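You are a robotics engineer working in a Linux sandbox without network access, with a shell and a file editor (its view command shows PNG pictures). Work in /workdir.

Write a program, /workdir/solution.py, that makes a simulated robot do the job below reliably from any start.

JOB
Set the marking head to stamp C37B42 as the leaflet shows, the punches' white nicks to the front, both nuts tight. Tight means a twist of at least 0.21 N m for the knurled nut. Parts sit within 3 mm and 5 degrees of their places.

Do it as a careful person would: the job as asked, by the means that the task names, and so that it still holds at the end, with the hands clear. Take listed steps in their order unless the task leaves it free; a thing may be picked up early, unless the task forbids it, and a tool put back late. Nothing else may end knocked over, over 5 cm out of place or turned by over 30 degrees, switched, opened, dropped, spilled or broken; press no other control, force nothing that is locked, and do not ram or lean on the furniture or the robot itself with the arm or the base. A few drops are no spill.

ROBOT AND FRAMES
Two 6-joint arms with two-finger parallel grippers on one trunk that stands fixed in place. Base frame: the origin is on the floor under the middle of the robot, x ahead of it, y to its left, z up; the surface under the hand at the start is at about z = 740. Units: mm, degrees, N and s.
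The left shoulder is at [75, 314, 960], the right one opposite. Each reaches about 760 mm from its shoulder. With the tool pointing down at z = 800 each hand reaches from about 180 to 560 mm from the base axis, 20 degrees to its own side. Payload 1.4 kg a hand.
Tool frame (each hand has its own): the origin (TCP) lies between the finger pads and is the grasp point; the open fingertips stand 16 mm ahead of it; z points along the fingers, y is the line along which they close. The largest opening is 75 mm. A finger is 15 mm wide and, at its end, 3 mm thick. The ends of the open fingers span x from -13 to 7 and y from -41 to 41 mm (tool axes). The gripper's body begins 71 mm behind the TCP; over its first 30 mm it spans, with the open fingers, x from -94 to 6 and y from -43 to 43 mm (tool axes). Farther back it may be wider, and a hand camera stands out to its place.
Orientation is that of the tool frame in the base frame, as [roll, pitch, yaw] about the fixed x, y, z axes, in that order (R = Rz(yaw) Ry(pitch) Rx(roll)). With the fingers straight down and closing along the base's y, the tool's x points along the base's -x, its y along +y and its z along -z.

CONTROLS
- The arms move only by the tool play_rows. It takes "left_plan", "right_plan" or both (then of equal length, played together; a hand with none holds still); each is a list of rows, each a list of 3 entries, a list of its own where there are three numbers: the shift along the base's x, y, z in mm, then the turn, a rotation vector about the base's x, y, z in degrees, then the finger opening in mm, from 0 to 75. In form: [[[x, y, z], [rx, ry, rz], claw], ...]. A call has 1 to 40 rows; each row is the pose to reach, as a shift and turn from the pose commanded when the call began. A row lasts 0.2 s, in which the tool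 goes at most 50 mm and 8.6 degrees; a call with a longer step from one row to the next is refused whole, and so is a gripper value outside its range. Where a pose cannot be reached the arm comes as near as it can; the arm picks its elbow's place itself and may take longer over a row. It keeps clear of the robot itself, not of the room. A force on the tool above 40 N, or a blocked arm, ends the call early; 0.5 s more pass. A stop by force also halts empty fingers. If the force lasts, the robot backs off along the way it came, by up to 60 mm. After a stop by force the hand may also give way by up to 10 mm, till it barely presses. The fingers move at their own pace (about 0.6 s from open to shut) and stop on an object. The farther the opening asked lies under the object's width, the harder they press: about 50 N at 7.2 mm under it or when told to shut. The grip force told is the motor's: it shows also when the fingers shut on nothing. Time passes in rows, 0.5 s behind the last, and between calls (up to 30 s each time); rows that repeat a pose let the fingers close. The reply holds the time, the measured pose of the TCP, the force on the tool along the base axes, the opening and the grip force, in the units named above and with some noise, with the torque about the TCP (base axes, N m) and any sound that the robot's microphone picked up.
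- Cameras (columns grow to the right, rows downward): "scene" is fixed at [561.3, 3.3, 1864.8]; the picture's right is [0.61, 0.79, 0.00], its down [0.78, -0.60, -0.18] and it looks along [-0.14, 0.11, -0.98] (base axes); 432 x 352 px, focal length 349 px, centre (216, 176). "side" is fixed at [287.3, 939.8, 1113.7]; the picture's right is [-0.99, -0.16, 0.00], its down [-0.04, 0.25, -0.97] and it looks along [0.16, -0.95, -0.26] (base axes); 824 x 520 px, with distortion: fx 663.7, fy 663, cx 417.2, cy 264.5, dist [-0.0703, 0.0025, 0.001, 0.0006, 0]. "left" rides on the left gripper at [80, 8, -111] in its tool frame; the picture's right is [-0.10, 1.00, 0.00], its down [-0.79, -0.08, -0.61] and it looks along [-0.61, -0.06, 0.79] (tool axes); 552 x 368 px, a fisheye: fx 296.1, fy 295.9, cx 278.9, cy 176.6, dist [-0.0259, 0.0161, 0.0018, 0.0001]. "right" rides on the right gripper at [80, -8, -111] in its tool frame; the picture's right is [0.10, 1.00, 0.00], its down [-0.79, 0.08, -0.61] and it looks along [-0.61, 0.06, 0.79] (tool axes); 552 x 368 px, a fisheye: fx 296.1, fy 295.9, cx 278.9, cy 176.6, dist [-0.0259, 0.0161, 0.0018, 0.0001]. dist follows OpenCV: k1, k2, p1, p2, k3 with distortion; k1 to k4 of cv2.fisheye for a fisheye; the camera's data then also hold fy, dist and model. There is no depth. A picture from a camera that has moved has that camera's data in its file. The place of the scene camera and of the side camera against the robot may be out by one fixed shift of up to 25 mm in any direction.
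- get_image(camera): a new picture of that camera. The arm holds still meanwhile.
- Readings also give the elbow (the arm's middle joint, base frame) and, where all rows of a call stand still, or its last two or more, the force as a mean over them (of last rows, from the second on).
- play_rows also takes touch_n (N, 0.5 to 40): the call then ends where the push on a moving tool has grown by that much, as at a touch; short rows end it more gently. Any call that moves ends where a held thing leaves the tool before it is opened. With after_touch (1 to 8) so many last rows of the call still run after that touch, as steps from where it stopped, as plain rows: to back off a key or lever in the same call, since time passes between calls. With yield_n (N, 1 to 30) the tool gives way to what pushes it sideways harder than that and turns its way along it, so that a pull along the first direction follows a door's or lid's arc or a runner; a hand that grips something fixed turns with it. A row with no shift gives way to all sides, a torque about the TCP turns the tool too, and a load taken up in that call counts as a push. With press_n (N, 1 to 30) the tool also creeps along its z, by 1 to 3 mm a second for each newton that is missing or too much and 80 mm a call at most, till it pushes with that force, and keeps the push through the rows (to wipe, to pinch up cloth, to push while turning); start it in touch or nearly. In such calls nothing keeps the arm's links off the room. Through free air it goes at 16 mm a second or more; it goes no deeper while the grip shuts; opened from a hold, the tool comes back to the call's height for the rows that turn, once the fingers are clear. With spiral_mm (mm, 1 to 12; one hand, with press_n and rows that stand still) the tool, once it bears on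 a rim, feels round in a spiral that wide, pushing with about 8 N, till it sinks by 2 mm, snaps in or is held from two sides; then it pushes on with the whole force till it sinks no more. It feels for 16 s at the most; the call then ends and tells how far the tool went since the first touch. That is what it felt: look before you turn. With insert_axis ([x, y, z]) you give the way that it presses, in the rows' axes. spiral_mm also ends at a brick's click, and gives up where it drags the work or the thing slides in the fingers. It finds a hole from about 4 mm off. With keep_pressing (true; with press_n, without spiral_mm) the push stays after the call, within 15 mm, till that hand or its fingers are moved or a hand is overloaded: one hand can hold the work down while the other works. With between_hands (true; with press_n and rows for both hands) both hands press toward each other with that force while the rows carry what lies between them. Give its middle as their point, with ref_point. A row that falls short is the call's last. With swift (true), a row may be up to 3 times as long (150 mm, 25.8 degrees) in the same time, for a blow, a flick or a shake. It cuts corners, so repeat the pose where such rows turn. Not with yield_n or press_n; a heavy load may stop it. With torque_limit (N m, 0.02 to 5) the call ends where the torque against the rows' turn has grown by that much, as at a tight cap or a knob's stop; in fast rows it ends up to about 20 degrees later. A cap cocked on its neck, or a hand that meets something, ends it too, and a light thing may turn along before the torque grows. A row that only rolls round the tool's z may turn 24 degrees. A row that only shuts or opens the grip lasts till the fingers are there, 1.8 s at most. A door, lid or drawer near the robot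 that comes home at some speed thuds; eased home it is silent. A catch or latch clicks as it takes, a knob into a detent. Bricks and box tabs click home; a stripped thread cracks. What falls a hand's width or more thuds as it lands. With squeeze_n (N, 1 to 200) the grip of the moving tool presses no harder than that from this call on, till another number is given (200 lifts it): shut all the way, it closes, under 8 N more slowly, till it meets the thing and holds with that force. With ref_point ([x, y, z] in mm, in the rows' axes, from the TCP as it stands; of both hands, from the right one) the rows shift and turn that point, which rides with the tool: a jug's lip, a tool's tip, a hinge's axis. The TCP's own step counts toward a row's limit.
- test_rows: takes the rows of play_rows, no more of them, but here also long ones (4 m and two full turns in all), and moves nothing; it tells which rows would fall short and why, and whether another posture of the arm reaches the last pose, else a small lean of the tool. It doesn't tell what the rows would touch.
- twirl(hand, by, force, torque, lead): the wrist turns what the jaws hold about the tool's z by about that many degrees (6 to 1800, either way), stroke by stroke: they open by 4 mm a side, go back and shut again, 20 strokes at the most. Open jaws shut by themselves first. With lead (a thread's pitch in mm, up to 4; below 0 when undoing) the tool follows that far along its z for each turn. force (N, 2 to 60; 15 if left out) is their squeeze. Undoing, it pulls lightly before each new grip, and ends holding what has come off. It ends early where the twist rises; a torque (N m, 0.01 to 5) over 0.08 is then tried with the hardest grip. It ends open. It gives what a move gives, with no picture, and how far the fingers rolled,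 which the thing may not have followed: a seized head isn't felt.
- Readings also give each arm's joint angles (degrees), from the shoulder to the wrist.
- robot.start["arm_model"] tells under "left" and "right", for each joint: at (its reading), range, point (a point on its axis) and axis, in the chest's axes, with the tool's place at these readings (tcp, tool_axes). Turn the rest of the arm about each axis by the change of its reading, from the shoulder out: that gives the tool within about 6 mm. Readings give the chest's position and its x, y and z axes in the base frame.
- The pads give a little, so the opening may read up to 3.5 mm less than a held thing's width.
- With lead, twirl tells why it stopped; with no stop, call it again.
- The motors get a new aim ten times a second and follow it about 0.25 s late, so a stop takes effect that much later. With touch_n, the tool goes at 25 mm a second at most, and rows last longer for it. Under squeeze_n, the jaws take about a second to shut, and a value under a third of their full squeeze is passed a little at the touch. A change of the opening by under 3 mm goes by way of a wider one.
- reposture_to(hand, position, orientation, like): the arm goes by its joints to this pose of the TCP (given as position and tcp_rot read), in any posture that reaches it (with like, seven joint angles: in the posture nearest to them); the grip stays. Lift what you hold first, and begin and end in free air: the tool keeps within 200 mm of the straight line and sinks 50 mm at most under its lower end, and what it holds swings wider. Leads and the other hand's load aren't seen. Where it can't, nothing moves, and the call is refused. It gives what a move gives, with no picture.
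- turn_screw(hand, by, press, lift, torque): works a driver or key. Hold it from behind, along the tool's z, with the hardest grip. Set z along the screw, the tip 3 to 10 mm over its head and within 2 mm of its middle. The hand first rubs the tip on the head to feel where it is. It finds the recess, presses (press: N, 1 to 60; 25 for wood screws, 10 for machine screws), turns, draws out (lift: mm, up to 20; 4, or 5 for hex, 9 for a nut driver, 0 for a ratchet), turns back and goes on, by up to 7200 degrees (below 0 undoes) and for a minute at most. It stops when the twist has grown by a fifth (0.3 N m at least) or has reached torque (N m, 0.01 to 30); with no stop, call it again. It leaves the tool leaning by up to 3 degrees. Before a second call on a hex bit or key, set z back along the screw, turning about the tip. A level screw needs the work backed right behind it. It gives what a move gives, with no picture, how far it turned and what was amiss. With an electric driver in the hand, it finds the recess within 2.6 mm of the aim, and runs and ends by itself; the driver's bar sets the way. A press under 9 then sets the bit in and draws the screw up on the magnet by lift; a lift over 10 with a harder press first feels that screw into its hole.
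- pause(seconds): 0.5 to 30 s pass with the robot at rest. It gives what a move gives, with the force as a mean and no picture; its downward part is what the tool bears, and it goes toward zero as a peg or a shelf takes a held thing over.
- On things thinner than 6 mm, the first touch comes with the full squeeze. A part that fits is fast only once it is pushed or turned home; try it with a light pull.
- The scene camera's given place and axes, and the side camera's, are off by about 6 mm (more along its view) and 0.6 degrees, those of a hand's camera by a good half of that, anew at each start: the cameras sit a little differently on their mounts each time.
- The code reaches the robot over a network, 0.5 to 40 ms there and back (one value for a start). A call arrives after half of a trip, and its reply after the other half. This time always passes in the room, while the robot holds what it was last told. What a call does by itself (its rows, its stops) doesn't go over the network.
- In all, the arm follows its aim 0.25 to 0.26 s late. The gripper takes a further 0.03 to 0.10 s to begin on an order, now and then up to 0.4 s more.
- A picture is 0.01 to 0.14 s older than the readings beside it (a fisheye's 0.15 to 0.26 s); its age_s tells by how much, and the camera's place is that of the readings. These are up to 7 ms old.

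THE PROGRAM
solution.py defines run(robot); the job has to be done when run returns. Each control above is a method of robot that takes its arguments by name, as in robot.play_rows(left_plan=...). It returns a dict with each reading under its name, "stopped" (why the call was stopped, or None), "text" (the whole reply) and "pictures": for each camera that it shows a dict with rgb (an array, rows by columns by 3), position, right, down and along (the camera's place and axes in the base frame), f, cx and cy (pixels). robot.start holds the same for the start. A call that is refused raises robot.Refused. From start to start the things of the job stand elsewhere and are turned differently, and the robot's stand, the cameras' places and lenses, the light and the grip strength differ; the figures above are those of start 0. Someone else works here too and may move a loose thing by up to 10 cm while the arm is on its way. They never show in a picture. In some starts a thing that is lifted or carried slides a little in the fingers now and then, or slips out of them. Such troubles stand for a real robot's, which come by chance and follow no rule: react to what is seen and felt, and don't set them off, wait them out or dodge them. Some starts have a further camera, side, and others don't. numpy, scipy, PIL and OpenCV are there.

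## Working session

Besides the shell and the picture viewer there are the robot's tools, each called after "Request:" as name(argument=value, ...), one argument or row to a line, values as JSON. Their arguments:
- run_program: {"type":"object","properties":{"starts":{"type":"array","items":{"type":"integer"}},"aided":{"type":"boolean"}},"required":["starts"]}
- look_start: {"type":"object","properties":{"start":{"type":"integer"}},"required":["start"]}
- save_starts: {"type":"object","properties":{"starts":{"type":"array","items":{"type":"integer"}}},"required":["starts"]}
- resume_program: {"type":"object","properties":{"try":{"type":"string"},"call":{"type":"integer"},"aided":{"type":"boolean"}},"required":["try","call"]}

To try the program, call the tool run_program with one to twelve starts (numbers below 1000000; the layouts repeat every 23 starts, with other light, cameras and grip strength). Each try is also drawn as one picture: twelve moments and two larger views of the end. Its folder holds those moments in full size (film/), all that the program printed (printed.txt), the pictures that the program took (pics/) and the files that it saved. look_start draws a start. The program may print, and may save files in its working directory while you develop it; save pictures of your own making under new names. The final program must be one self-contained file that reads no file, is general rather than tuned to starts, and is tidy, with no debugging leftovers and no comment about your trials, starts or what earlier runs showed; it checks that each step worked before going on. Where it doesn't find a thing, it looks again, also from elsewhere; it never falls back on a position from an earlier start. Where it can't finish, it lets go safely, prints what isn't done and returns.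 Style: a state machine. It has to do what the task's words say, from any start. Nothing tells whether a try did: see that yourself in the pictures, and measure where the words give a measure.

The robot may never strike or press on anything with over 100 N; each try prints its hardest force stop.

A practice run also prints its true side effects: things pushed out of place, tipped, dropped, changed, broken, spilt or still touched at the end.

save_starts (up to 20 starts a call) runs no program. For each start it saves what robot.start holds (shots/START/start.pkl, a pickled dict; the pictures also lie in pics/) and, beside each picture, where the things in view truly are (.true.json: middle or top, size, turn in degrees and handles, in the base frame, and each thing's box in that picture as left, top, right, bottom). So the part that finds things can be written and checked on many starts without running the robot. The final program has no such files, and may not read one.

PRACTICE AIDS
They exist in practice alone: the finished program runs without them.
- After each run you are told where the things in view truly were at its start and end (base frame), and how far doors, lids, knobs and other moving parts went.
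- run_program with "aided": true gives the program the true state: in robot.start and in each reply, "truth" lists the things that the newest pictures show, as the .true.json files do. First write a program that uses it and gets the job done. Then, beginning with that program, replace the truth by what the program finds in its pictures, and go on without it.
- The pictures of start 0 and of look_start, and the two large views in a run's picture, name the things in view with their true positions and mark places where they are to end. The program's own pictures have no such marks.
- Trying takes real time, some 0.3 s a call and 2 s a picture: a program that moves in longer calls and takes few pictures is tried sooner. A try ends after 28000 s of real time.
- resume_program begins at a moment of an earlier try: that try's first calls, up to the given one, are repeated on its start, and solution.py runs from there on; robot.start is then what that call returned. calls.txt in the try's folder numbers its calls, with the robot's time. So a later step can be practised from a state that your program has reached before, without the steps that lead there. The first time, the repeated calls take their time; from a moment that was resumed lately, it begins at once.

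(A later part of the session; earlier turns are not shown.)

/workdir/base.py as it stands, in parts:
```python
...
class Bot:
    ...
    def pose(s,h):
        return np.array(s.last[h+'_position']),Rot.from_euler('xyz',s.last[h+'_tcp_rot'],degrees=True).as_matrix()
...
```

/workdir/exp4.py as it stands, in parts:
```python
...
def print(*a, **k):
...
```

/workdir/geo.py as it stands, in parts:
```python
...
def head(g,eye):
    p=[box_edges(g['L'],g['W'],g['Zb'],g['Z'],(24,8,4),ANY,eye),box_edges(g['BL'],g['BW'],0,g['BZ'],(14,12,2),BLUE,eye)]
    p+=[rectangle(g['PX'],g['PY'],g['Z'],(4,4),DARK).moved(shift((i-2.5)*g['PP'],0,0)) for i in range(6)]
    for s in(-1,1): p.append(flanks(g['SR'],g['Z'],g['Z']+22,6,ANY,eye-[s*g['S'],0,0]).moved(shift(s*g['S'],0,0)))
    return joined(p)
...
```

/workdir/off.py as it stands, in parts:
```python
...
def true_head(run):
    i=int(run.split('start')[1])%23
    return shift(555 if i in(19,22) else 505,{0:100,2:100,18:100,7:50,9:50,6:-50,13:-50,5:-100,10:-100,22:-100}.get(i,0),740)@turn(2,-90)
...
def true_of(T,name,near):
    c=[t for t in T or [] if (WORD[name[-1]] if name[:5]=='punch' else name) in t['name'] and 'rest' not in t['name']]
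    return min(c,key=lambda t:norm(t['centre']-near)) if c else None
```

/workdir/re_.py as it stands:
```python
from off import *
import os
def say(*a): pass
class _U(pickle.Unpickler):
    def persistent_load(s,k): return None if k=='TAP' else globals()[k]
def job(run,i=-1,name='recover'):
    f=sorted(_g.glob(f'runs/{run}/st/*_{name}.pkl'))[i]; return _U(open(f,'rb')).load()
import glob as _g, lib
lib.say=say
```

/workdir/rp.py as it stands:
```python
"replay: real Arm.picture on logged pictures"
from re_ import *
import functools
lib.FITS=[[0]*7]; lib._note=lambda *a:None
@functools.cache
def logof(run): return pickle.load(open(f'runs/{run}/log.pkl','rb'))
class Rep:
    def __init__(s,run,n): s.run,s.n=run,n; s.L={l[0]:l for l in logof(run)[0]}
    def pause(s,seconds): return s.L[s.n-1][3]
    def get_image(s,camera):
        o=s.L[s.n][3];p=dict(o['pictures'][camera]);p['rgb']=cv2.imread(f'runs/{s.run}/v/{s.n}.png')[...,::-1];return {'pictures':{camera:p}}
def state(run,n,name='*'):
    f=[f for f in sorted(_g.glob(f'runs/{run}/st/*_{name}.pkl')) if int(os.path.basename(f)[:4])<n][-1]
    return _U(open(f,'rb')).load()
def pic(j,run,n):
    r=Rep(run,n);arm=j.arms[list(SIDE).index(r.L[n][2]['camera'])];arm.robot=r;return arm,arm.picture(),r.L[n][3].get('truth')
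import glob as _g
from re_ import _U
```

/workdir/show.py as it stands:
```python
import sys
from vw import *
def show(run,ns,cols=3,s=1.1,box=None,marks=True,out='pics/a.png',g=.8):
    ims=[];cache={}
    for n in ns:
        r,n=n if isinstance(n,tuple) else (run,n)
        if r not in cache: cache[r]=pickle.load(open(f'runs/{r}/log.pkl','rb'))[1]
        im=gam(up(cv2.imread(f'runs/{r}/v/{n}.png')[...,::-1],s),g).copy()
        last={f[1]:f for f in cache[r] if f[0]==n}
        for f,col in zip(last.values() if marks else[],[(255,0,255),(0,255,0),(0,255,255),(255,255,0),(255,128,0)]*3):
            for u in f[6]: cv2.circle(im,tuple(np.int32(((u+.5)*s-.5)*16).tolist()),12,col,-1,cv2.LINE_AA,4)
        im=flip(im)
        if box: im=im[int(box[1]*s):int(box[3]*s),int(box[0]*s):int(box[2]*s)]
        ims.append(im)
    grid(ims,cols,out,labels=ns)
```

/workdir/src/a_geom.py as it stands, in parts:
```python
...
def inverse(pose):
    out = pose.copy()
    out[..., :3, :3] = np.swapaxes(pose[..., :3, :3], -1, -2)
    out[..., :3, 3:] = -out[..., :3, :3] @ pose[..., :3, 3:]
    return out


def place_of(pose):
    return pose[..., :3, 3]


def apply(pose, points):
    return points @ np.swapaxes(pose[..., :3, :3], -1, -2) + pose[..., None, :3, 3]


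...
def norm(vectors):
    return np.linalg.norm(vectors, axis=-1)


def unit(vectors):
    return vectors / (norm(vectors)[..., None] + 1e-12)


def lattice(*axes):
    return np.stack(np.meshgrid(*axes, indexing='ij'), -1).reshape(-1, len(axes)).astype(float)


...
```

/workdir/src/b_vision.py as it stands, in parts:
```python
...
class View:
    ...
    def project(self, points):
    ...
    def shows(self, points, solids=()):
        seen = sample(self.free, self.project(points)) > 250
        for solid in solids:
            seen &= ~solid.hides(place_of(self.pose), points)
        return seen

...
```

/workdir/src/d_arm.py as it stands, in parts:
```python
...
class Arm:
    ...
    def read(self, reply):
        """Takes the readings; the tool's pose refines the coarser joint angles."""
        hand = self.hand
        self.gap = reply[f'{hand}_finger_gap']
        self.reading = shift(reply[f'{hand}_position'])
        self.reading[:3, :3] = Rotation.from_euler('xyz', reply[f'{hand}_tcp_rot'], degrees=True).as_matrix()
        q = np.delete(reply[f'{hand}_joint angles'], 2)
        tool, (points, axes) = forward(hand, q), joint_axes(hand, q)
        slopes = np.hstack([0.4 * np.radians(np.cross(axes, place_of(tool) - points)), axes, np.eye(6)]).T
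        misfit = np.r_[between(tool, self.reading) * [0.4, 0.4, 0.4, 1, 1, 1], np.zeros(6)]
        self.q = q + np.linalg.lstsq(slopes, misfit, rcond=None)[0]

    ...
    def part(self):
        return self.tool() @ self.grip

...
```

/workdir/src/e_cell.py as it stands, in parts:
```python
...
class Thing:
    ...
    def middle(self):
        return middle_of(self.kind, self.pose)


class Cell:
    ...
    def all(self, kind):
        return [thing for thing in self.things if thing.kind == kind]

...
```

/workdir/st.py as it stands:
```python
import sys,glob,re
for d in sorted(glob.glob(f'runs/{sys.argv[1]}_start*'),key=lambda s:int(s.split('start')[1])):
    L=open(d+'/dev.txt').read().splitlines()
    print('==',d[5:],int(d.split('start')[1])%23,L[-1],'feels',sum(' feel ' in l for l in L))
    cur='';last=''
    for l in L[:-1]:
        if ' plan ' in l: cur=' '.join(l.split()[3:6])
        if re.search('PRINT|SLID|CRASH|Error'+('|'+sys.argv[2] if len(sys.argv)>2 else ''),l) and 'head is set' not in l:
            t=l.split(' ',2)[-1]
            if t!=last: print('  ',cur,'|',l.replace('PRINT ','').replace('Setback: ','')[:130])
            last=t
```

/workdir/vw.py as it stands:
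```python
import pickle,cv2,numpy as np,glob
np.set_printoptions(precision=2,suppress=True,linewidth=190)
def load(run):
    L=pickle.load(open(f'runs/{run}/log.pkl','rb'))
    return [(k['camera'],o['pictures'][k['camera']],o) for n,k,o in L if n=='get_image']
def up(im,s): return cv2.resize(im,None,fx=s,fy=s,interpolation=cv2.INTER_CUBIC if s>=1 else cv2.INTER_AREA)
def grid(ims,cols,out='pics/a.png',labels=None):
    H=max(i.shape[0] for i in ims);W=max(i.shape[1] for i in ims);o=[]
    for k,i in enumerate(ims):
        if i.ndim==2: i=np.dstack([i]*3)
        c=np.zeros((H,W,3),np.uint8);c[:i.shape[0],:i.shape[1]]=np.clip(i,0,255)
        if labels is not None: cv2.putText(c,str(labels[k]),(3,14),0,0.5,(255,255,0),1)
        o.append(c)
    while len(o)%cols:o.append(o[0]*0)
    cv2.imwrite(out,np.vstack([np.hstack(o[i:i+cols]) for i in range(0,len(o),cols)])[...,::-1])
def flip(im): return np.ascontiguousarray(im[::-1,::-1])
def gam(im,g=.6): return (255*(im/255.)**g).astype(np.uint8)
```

```bash
cd /workdir; python st.py 021 | cut -c1-170 | awk '/^==/{n=0} {if(n++<7)print}'; for s in 17 18 33; do echo; grep -n -m1 -B3 -A12 Setback runs/021_start$s/dev.txt | cut -c1-210; done
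```

```text
== 021_start16 16 611 1166s real 1082 cpu 48 pics 106 feels 17
   punch 3 left | 72 115s SLID 0.73 0.92 [-1.3 0.19 -1.7 0.14 0.19 -0.23]
   nut left direct | 489 902s SLID 0.81 0.94 [-0.57 -0.06 0.94 -0.1 -1.9 0.01]
== 021_start17 17 333 504s real 416 cpu 22 pics 80 feels 0
   punch C left | 45 70s the left arm stopped: stopped in row 12 (left hand): the held thing left the tool; the commanded pose is now the measured o
   punch C left | 59 90s the fingers missed the punch C.
   punch C left | 99 152s the punch C is not where it was.
   punch C left | 157 235s neither arm can take the punch C.
   punch C right | 165 244s the punch C is not where it was.
   punch C right | 173 254s neither arm can take the punch C.
== 021_start18 18 136 189s real 182 cpu 10 pics 33 feels 0
   punch C left | 45 70s the left arm stopped: stopped in row 15 (left hand): the held thing left the tool; the commanded pose is now the measured o
   punch C left | 50 76s neither arm can take the punch C.
   punch C left | 136 189s Not done: punch C, punch 3, punch 7, punch B, punch 4, punch 2, sleeve, sleeve, plate, nut, nut.
== 021_start19 19 691 1313s real 1201 cpu 46 pics 117 feels 20
== 021_start20 20 532 1066s real 983 cpu 36 pics 97 feels 16
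   punch C left | 49 80s SLID 0.85 0.96 [0.62 0.04 1.2 0.1 -1.8 -0.03]
== 021_start21 21 651 1270s real 1232 cpu 51 pics 112 feels 22
== 021_start23 0 642 1310s real 1261 cpu 48 pics 118 feels 32
   punch B left | 117 194s SLID 0.83 0.94 [1.1 -0.29 0.41 -0.23 -1.6 -0.05]
   sleeve right direct | 204 353s SLID 0.24 0.91 [2.3 2.3 -4.1 0.58 -0.41 0]
   sleeve right direct | 244 445s the sleeve does not go in.
   nut left direct | 559 1082s SLID 0.8 0.92 [-0.56 0.04 0.4 0.49 -1.8 -0.01]
== 021_start26 3 619 1156s real 1130 cpu 42 pics 109 feels 16
== 021_start27 4 671 1301s real 1195 cpu 52 pics 118 feels 22
   sleeve left detour | 191 322s the sleeve is not where it was.
   nut left direct | 543 1024s SLID 0.7 0.96 [-0.52 0.05 1.3 0.07 -1.8 0.01]
== 021_start28 5 610 1152s real 1073 cpu 33 pics 104 feels 22
== 021_start33 10 384 711s real 564 cpu 24 pics 70 feels 4
   punch 3 right | 63 106s the punch 3 is not where it was.
   punch B right | 131 247s the right arm stopped: stopped in row 15 (right hand): the held thing left the tool; the commanded pose is now the measur
   punch B right | 147 282s the fingers missed the punch B.
   punch B right | 186 368s the right arm stopped: stopped in row 7 (right hand): the held thing left the tool; the commanded pose is now the measure
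   punch B right | 208 415s the right arm stopped: stopped in row 3 (right hand): the held thing left the tool; the commanded pose is now the measure
   punch B right | 239 476s the right arm stopped: stopped in row 15 (right hand): the held thing left the tool; the commanded pose is now the measur
== 021_start35 12 604 1175s real 1093 cpu 46 pics 109 feels 20

9-39 60s locate block 18 0.99 130 [0.24 -1.3 0.54 0.34 0.34 -0.02]
10-43 66s locate block 5 0.88 125 [0.53 0.23 -0.13 0.22 -0.03 0.19]
11-44 67s take [0.88 125] [464.4 253.8 744.7] error [-0.13 1.0 1.5 -0.24 0.13 -0.24] gap 15.1
12:45 70s PRINT Setback: the left arm stopped: stopped in row 12 (left hand): the held thing left the tool; the commanded pose is now the measured one.
13-45 70s TRUTH [[[461.0 241.0 769.0] -119.0 68]]
14-50 76s locate block 15 0.97 153 [-1.9 1.7 -0.81 0.34 0.29 -0.22]
15-50 76s in block 0.03
16-50 76s plan punch C left direct lean 48.0 0 merit 0.96 0.93 [462.4 255.4 744.5] -28 0
17-54 83s locate block 18 0.95 115 [2.2 -1.2 1.0 0.12 0.14 0.06]
18-58 88s locate block 5 0.88 133 [0.8 -1.2 -0.16 0.15 0.04 0.01]
19-59 90s take [0.88 133] [465.6 252.9 745.7] error [-0.6 -0.77 1.7 0.12 0.08 -0.05] gap 0
20-59 90s PRINT Setback: the fingers missed the punch C.
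21-59 90s TRUTH [[[461.0 241.0 769.0] -119.0 68]]
22-65 100s locate block 15 0.96 153 [-2.7 1.8 -0.55 0.33 0.15 -0.17]
23-65 100s in block 0.03
24-65 100s plan punch C left direct lean 36.0 0 merit 0.66 0.93 [462.8 254.6 745.5] -28 0

9-39 60s locate block 18 1.0 155 [-0.14 -0.98 0.12 0.07 -0.07 -0.16]
10-43 65s locate block 5 0.95 133 [0.11 -0.07 -0.19 0.02 -0.08 0.08]
11-44 67s take [0.95 133] [515.6 341.6 747.5] error [1.0 -0.24 1.1 -0.1 -0.04 -0.14] gap 15.4
12:45 70s PRINT Setback: the left arm stopped: stopped in row 15 (left hand): the held thing left the tool; the commanded pose is now the measured one.
13-45 70s TRUTH [[[521.0 335.0 769.0] -124.0 67]]
14-50 76s locate block 15 0.98 149 [0.26 0.76 -0.18 0.12 0.02 -0.07]
15-50 76s in block -0.38
16-50 76s flips [0 0 0 0]
17-50 76s rummage punch C True 0.8 41 [523.2 337.6 763.8] 95.3 27.6
18-50 76s PRINT Setback: neither arm can take the punch C.
19-50 76s TRUTH [[[521.0 335.0 769.0] -124.0 67]]
20-54 82s locate punch C 30 0.76 33 [-4.8 0.84 -8.8 -0.13 -0.16 -4.1]
21-54 82s PRINT Setback: neither arm can take the punch C.
22-54 82s TRUTH [[[521.0 335.0 769.0] -124.0 67]]
23-58 88s locate punch C 30 0.95 22 [-0.2 2.6 1.9 0.08 -0.12 4.2]
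24-62 92s locate punch C 30 0.67 33 [-0.16 -1.3 -0.41 -0 0 -0.81]

16-59 100s stands punch C [0.94]
17-59 100s plan punch 3 right direct lean 57.0 0 merit 0.97 0.97 [526.4 179.1 744.9] 22 0
18-63 106s locate block 18 0.65 73 [1.7 4.3 3.9 0.77 -0.21 0.82]
19:63 106s PRINT Setback: the punch 3 is not where it was.
20-63 106s TRUTH [[[533.0 185.0 770.0] -67.0 0]]
21-68 120s locate block 30 1.0 110 [3.8 2.0 3.3 0.23 0.26 -0.21]
22-68 120s plan punch 3 right direct lean 57.0 0 merit 0.66 0.97 [530.2 181.0 748.7] 22 0
23-73 135s locate block 18 1.0 47 [-4.3 -0.8 1.7 0.08 0.23 0.12]
24-78 142s locate block 5 0.95 109 [-0.69 0.37 -0.42 0 0.21 -0.13]
25-79 144s take [0.95 109] [525.3 181.0 749.6] error [0.63 0.41 0.62 0.14 -0.14 0.16] gap 14.9
26-84 154s look [0.98 178] part 0.95 39 [-0.22 0.03 0.08 -0.02 -0 -0] rel [0.51 -0.74 44.2 0.01 0.04 0.1]
27-87 157s look [0.99 187] part 0.95 39 [-0.01 0.03 0.01 -0.01 0.02 -0.02] rel [-0.03 -0.23 28.2 0.1 0.01 0.24]
28-88 161s feel 0 [-1.2 -1.1 18.2 -0.08 0.07 0.2] depth 1.8
29-89 167s feel 2 [-0.45 -0.7 14.5 -0.46 0.05 0.13] depth 5.5
30-90 169s in 1.5
31-94 174s stands punch 3 [0.88]
```

```bash
cd /workdir && awk '$1>=129' runs/021_start33/dev.txt | sed 's/stopped in row/row/; s/; the commanded.*//' | cut -c1-150 | head -70; python - <<'E'
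from show import *
show('',[('021_start17',50),('021_start17',58),('021_start18',50),('021_start18',54),('021_start33',136),('021_start33',146)],3,1.0)
E
```

```text
129 242s locate block 5 0.85 157 [-0.36 0.46 0.25 0.09 0.2 0.13]
130 243s take [0.85 157] [478.6 160.6 749.6] error [0.55 -0.02 0 -0.07 0.23 -0.26] gap 14.9
131 247s PRINT Setback: the right arm stopped: row 15 (right hand): the held thing left the tool
131 247s TRUTH [[[493.0 169.0 769.0] -69.0 65]]
137 261s locate block 15 0.97 167 [4.0 -0.51 -1.3 0.12 0.22 -0.48]
137 261s in block 0.07
137 261s plan punch B right direct lean 57.0 0 merit 0.96 0.96 [482.5 160.3 748.4] 22 0
142 275s locate block 18 0.97 138 [-4.3 0.44 1.6 0.09 0.18 0.31]
146 280s locate block 5 0.77 160 [-0.48 -0.25 -0.34 0.07 0.16 -0.1]
147 282s take [0.77 160] [477.9 160.6 749.6] error [0.41 -0.12 0.06 0.15 -0.15 0.04] gap 0
147 282s PRINT Setback: the fingers missed the punch B.
147 282s TRUTH [[[493.0 169.0 769.0] -69.0 65]]
154 300s locate block 15 0.96 166 [4.6 -0.12 -1.5 0.01 0.21 -0.19]
154 300s in block 0.08
154 300s plan punch B right direct lean 45.0 0 merit 0.66 0.95 [482.3 160.7 748.3] 22 0
160 315s locate block 18 0.96 140 [-4.0 0.42 1.2 0.08 0.15 0.4]
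167 326s locate block 5 0.83 155 [0.08 -0.03 0.15 0.12 0.09 0.05]
168 328s take [0.83 155] [478.4 161.0 749.6] error [1.4 0.03 0.4 -0.2 0.07 -0.13] gap 0
168 328s PRINT Setback: the fingers missed the punch B.
168 328s TRUTH [[[493.0 169.0 769.0] -69.0 65]]
175 345s locate block 15 0.96 166 [4.4 -0.14 -1.4 0.06 0.2 -0.35]
175 345s in block 0.08
175 345s plan punch B right direct lean 57.0 0 merit 0.66 0.96 [482.7 161.0 748.4] 22 0
180 359s locate block 18 0.97 125 [-4.2 -0.27 1.4 0.05 0.17 0.1]
184 365s locate block 5 0.79 160 [-0.79 0.77 0.08 0.06 0.11 0.18]
185 366s take [0.79 160] [477.8 161.5 749.9] error [-1.1 0.82 -0.13 -0.32 -0.01 0.11] gap 14.9
186 368s PRINT Setback: the right arm stopped: row 7 (right hand): the held thing left the tool
186 368s TRUTH [[[487.0 159.0 770.0] -62.0 90]]
195 388s locate block 15 0.98 163 [4.8 -0.5 -1.3 0.11 0.3 -0.29]
195 388s in block 0.03
195 388s plan punch B right direct lean 45.0 0 merit 0.36 0.95 [482.7 161.2 748.8] 22 0
200 402s locate block 18 0.9 140 [-4.4 0.01 0.65 0.01 0.12 0.27]
205 409s locate block 5 0.8 155 [0.34 -0.16 0.15 0.06 0.12 -0.06]
206 411s take [0.8 155] [478.6 161.0 749.6] error [0.27 -1.3 -0.57 0.21 0.12 0.07] gap 14.9
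208 415s PRINT Setback: the right arm stopped: row 3 (right hand): the held thing left the tool
208 415s TRUTH [[[466.0 168.0 770.0] -73.0 90]]
215 431s flips [-0.09 0 0 -0.08]
215 431s rummage punch B True 0.79 42 [453.6 161.1 763.3] 177.4 108.3
215 431s plan punch B right detour lean 60.0 from top 120.0 merit -12.8 [453.6 161.1 784.8]
220 446s locate punch B 18 0.93 27 [6.9 5.9 -3.8 0.24 -0.4 -3.3]
227 457s locate punch B 5 0.67 43 [-11.4 -4.8 1.6 0.02 -0.12 0.43]
232 464s locate punch B 5 0.67 43 [5.7 2.9 0.14 0.73 -0.56 -2.6]
237 471s locate punch B 5 0.7 43 [-4.7 -3.2 -0.08 0.51 -0.19 -0.26]
238 472s take [0.7 43] [450.1 162.0 782.7] error [2.3 -1.4 -4.2 0.5 -0.03 0.26] gap 15.5
239 476s PRINT Setback: the right arm stopped: row 15 (right hand): the held thing left the tool
239 476s TRUTH [[[389.0 182.0 750.0] -143.0 90]]
245 490s rummage punch B False 0.57 49 [455.8 191.4 815.2] 8.9 20.7
249 497s flips [0 -0.41 0 -0.39]
249 497s rummage punch B True 1.0 38 [387.6 176.2 749.2] 94.0 34.5
249 497s plan punch B left detour lean -15.0 from top 75.0 merit -7.7 [375.4 193.9 749.2]
253 503s locate punch B 18 0.98 46 [1.2 -2.8 3.0 -0.42 0.75 1.3]
259 512s locate punch B 5 0.8 46 [0.04 -0.01 -0.28 -0.2 0.52 0.2]
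260 514s take [0.8 46] [376.6 191.1 751.9] error [0.02 -1.1 -0.14 0.1 0.28 -0.1] gap 15.5
261 517s aside [319.8 217.3 752.1] tilt 87.3 yaw 70.0 tool lean 12.0 0.89
272 541s flips [0 -0.35 -0.02 -0.49]
272 541s rummage punch B True 0.81 54 [342.9 212.3 748.4] 96.6 71.3
272 541s plan punch B left detour lean -15.0 from top 75.0 merit -7.7 [322.5 219.2 748.4]
277 549s locate punch B 18 0.8 46 [0.11 -0.18 1.9 -0.44 0.44 -0.97]
284 561s locate punch B 5 0.48 46 [0.29 -0.46 3.0 -0.48 0.11 0.44]
284 561s PRINT Setback: the punch B is not where it was.
284 561s TRUTH [[[340.0 216.0 750.0] -109.0 90]]
290 570s locate punch B 30 0.77 39 [1.5 -0.19 4.7 -0.27 -0.07 -0.95]
290 570s plan punch B left detour lean -15.0 from top 75.0 merit -7.4 [324.1 218.8 755.1]
294 574s locate punch B 18 0.83 46 [-1.6 0.21 -4.3 -0.22 0.69 1.2]
300 584s locate punch B 5 0.52 46 [0.93 -0.45 2.9 -0.56 0.27 -3.8]
300 584s PRINT Setback: the punch B is not where it was.
300 584s TRUTH [[[340.0 216.0 750.0] -109.0 90]]
306 593s locate punch B 30 0.72 39 [1.0 0.14 5.0 -0.41 -0.19 -1.6]
306 593s plan punch B left detour lean -15.0 from top 75.0 merit -7.7 [323.6 219.1 755.8]
310 598s locate punch B 18 0.83 46 [-1.4 -0.4 -4.0 -0.46 0.74 1.4][ WARN:0@0.099] global loadsave.cpp:275 findDecoder imread_('runs/021_start33/v/136.png'): can't open/read file: check file path/integrity
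Traceback (most recent call last):
  File "<stdin>", line 2, in <module>
  File "/workdir/show.py", line 8, in show
    im=gam(up(cv2.imread(f'runs/{r}/v/{n}.png')[...,::-1],s),g).copy()
              ~~~~~~~~~~~~~~~~~~~~~~~~~~~~~~~~~^^^^^^^^^^
TypeError: 'NoneType' object is not subscriptable
```

View /workdir/pics/a.png

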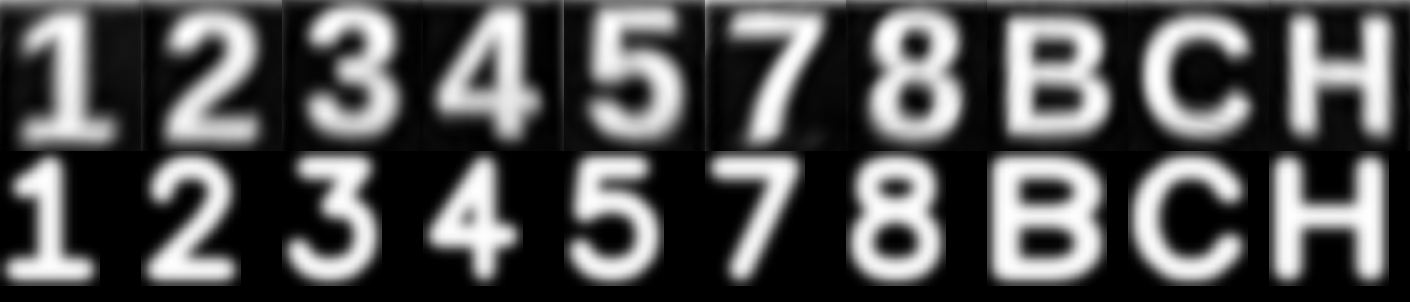

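```bash
cd /workdir && cat > crop.py <<'E'
from rp import *
def crop(items,cols=4,s=3.2,half=58,name=None,g=.7,poses=None):
    "crops round the true place of the part in hand"
    ims=[]
    for k,(run,n) in enumerate(items):
        j=state(run,n);a,v,T=pic(j,run,n);t=true_of(T,name or j.part.name,j.part.middle())
        W=j.head.pose@inverse(true_head(run));c=v.project(apply(W,np.array([t['centre']])))[0] if t else v.project(j.part.middle()[None])[0]
        M=np.array([[-s,0,s*(c[0]+half)],[0,-s,s*(c[1]+half)]],float)
        ims.append(gam(cv2.warpAffine(v.rgb,M,(int(2*s*half),)*2,flags=cv2.INTER_CUBIC),g))
    grid(ims,cols,labels=[f'{r[9:]}:{n}' for r,n in items])
E
python - <<'E'
from crop import *
crop([('021_start17',50),('021_start17',54),('021_start17',58),('021_start18',50),('021_start18',58),('021_start33',137),('021_start33',195),('021_start33',215),('021_start33',249),('021_start33',259),('021_start33',272),('021_start33',284)])
for r,n in(('021_start17',45),('021_start18',45),('021_start33',131),('021_start33',239)):
    l=[l for l in logof(r)[0] if l[0]==n][0];h=list(l[2])[0][:-5];print(len(l[2][h+'_plan']),l[3]['text'][:330].replace('\n',' | '),l[3][h+'_finger_gap'],[k for k in l[3] if 'sound' in k])
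E
```

```text
15 time: 70.1 | left_position: [452.7, 247.8, 836.9] | left_tcp_rot: [179.9, 35.7, 150.0] | left_force: [1.5, -0.3, -1.0] | left_wrist_torque: [-0.01, 0.05, 0.0] | left_finger_gap: 0.0 | left_finger_force: 40.9 | left_joint angles: [3.7, 17.3, 0.0, 123.5, 6.3, 75.1, -21.8] | left_elbow: [159.1, 294.0, 1212.1] | right_position: [219.7, -376.1, 1014.0 0.0 []
15 time: 70.1 | left_position: [511.1, 343.5, 842.7] | left_tcp_rot: [-178.2, 19.2, 149.1] | left_force: [0.5, 1.1, 0.2] | left_wrist_torque: [0.02, 0.04, -0.02] | left_finger_gap: 0.0 | left_finger_force: 37.1 | left_joint angles: [-7.1, 39.5, 0.0, 82.3, 43.9, 76.8, -36.6] | left_elbow: [246.0, 323.1, 1164.0] | right_position: [217.1, -377.0, 1013. 0.0 []
15 time: 246.7 | left_position: [218.7, 378.4, 1011.1] | left_tcp_rot: [179.6, 0.2, -179.9] | left_force: [-0.6, 0.0, -0.2] | left_wrist_torque: [-0.01, 0.01, 0.0] | left_finger_gap: 75.1 | left_finger_force: 0.1 | left_joint angles: [-20.9, -11.8, 0.0, 108.0, 83.5, 90.3, -20.7] | left_elbow: [27.8, 288.1, 1218.0] | right_position: [473.9, 173.9, 86 0.0 []
15 time: 476.2 | left_position: [221.5, 376.3, 1010.3] | left_tcp_rot: [179.9, 1.1, -179.9] | left_force: [0.7, 0.0, 0.2] | left_wrist_torque: [-0.04, -0.01, 0.0] | left_finger_gap: 75.1 | left_finger_force: 0.1 | left_joint angles: [-20.6, -12.1, 0.0, 108.3, 82.7, 89.7, -20.5] | left_elbow: [26.8, 288.1, 1218.1] | right_position: [444.6, 172.8, 844 0.0 []
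```

View /workdir/pics/a.png

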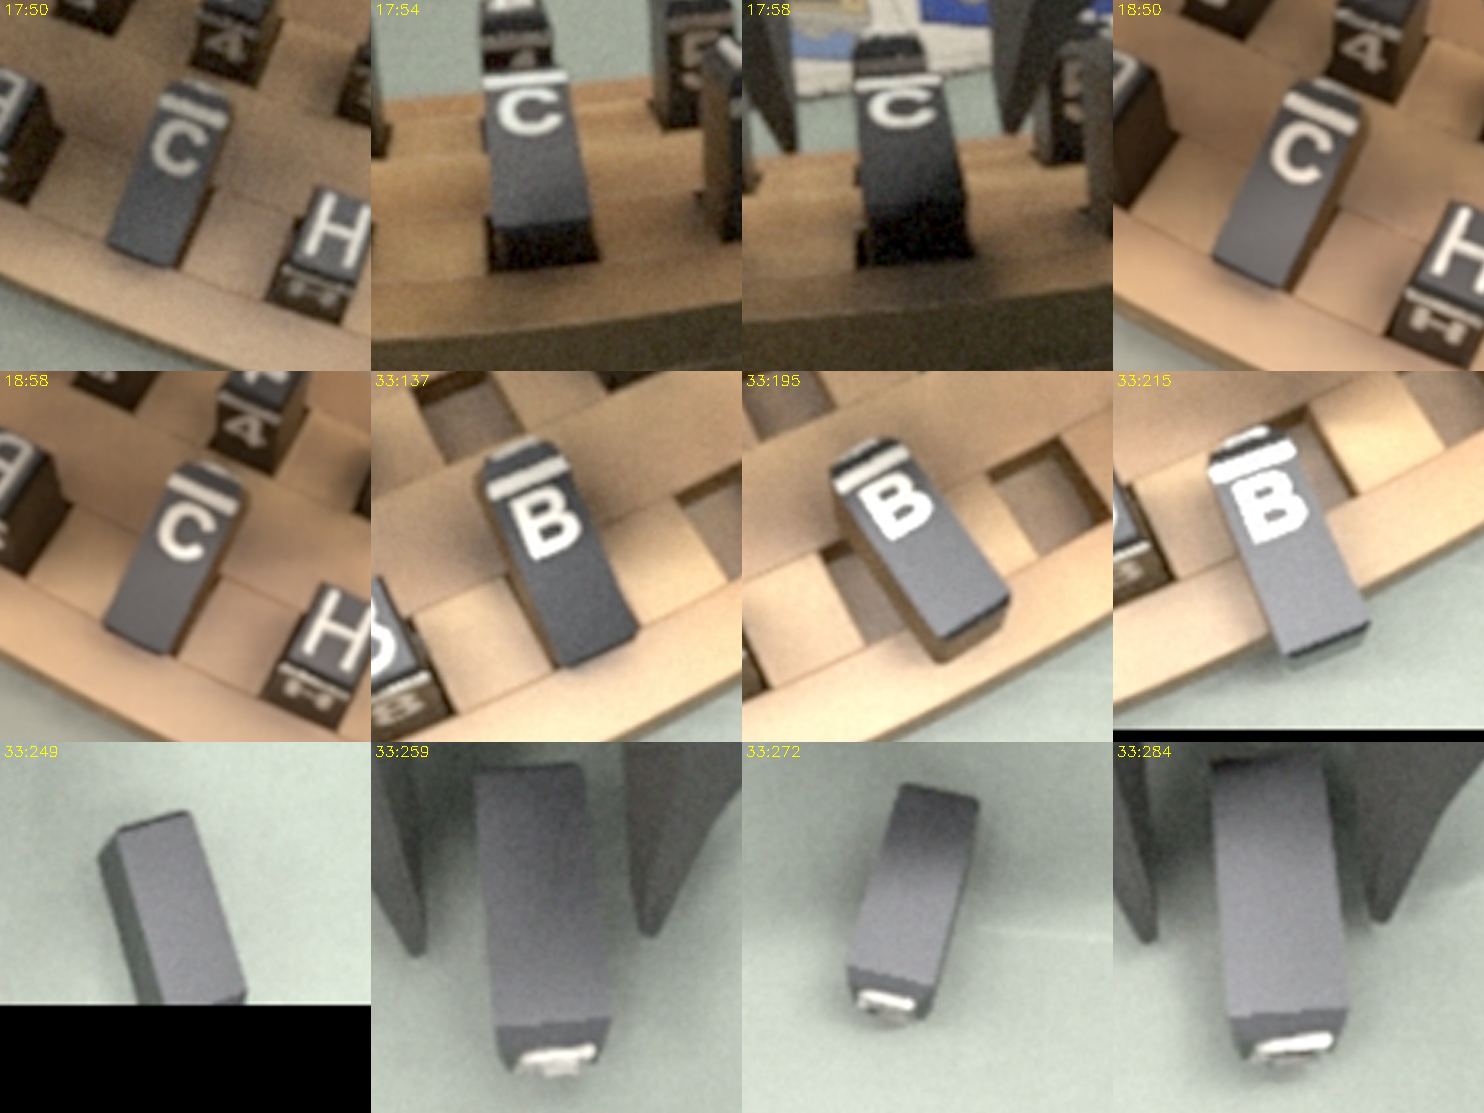

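```bash
cd /workdir && cat > cases.py <<'E'
from rp import *
import sys
def cases(run):
    "groups of empty-hand pictures in which a part lies still off its places"
    L,F=logof(run);used={f[0]:f[2] for f in F};out={}
    sts=sorted(int(os.path.basename(f)[:4]) for f in glob.glob(f'runs/{run}/st/*_recover.pkl'))
    if not sts: return []
    for n,name,k,o in L:
        if name!='get_image' or k['camera']=='scene' or n<sts[0] or n not in used: continue
        j=state(run,n)
        if j.part is None: continue
        t=true_of(o.get('truth'),j.part.name,j.part.middle())
        gap=L[n-2][3][k['camera']+'_finger_gap']
        if t is None or gap<70: continue
        a,v,T=pic(j,run,n);c=apply(j.head.pose@inverse(true_head(run)),np.array([t['centre']]))
        d=place_of(v.pose)-c[0]
        if norm(d)>330 or not v.shows(c+lattice(*[(-20,20)]*2,[0])).all(): continue
        g=out.setdefault((j.part.name,tuple(t['centre']),t['yaw'],t['tilt']),[])
        if all(unit(d)@e<.99 for _,e in g): g.append((n,unit(d)))
    return [(run,k,g) for k,g in out.items()]
if __name__=='__main__':
    C=[c for d in sorted(glob.glob('runs/02[01]_*')) for c in cases(d[5:])]
    pickle.dump(C,open('cases.pkl','wb'))
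    for run,k,g in C: print(run,k,[n for n,_ in g],round(np.degrees(np.arccos(min(a@b for _,a in g for _,b in g)-1e-9))))
E
python cases.py
python - <<'E'
from crop import *
crop([('021_start33',259),('021_start33',284),('021_start17',58)],3,5,50)
E
```

```text
Traceback (most recent call last):
  File "/workdir/cases.py", line 22, in <module>
    C=[c for d in sorted(glob.glob('runs/02[01]_*')) for c in cases(d[5:])]
                                                              ~~~~~^^^^^^^
  File "/workdir/cases.py", line 10, in cases
    j=state(run,n)
  File "/workdir/rp.py", line 13, in state
    f=[f for f in sorted(_g.glob(f'runs/{run}/st/*_{name}.pkl')) if int(os.path.basename(f)[:4])<n][-1]
      ~~~~~~~~~~~~~~~~~~~~~~~~~~~~~~~~~~~~~~~~~~~~~~~~~~~~~~~~~~~~~~~~~~~~~~~~~~~~~~~~~~~~~~~~~~~~~^^^^
IndexError: list index out of range
```

```bash
cd /workdir && sed -i "s/or n<sts\[0\]/or n<=sts[0]/" cases.py && python cases.py 2>&1 | tail -50
```

```text
020_start10 ('punch 7', (352.0, 28.0, 762.0), -89.0, 0) [438] 0
020_start10 ('punch 7', (495.0, -113.0, 828.0), -88.0, 0) [479, 483, 487] 36
020_start10 ('punch 4', (352.0, 29.0, 762.0), -129.0, 0) [580] 0
020_start10 ('plate', (505.0, -101.0, 828.0), -90.0, 10) [740, 744, 748] 26
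020_start12 ('punch B', (493.0, 10.0, 816.0), -90.0, 90) [161, 165, 169, 178] 43
020_start16 ('punch 3', (327.0, -39.0, 762.0), -91.0, 0) [98] 0
020_start16 ('punch 2', (498.0, 50.0, 823.0), -91.0, 23) [224, 228, 232, 247] 54
020_start17 ('punch C', (339.0, 2.0, 762.0), -131.0, 0) [98] 0
020_start17 ('punch 3', (522.0, -30.0, 816.0), -84.0, 90) [156, 160, 164, 223, 227, 235, 311] 82
020_start18 ('punch 7', (499.0, 91.0, 822.0), -90.0, 21) [185] 0
020_start19 ('punch 4', (551.0, 30.0, 822.0), -90.0, 12) [286] 0
020_start19 ('punch 4', (541.0, 29.0, 816.0), -89.0, 90) [314, 318, 323] 63
020_start20 ('punch C', (501.0, -49.0, 823.0), -90.0, 12) [112, 116, 121, 171] 52
020_start20 ('punch C', (505.0, -49.0, 808.0), -90.0, 0) [188, 255, 259, 273, 299] 44
020_start21 ('punch C', (520.0, -49.0, 816.0), -90.0, 90) [100, 104, 153, 157, 165, 174, 193, 211, 429] 79
020_start22 ('punch 7', (366.0, -1.0, 762.0), -89.0, 0) [202] 0
020_start23 ('punch 7', (521.0, 90.0, 816.0), -93.0, 90) [164, 179, 219, 261] 29
020_start3 ('punch 3', (491.0, -29.0, 816.0), -90.0, 90) [108, 112, 117, 168, 172, 347, 427, 508, 689] 95
020_start5 ('punch C', (501.0, -149.0, 823.0), -90.0, 15) [87, 91, 95, 196, 208, 212] 97
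021_start17 ('punch C', (461.0, 241.0, 769.0), -119.0, 68) [50] 0
021_start17 ('punch C', (464.0, 243.0, 770.0), -120.0, 55) [95, 107, 148] 53
021_start18 ('punch C', (521.0, 335.0, 769.0), -124.0, 67) [50, 54] 12
021_start23 ('sleeve', (366.0, 1.0, 748.0), 19.0, 0) [255] 0
021_start23 ('sleeve', (370.0, 0.0, 748.0), -163.0, 0) [310] 0
021_start27 ('sleeve', (676.0, 24.0, 748.0), 162.0, 0) [197] 0
021_start27 ('sleeve', (360.0, -1.0, 748.0), 171.0, 0) [234] 0
021_start27 ('nut', (354.0, -1.0, 747.0), -35.0, 0) [518] 0
021_start33 ('punch 3', (533.0, 185.0, 770.0), -67.0, 0) [68] 0
021_start33 ('punch B', (493.0, 169.0, 769.0), -69.0, 65) [137] 0
021_start33 ('punch B', (487.0, 159.0, 770.0), -62.0, 90) [195] 0
021_start33 ('punch B', (466.0, 168.0, 770.0), -73.0, 90) [215] 0
021_start33 ('punch B', (340.0, 216.0, 750.0), -109.0, 90) [272] 0
```

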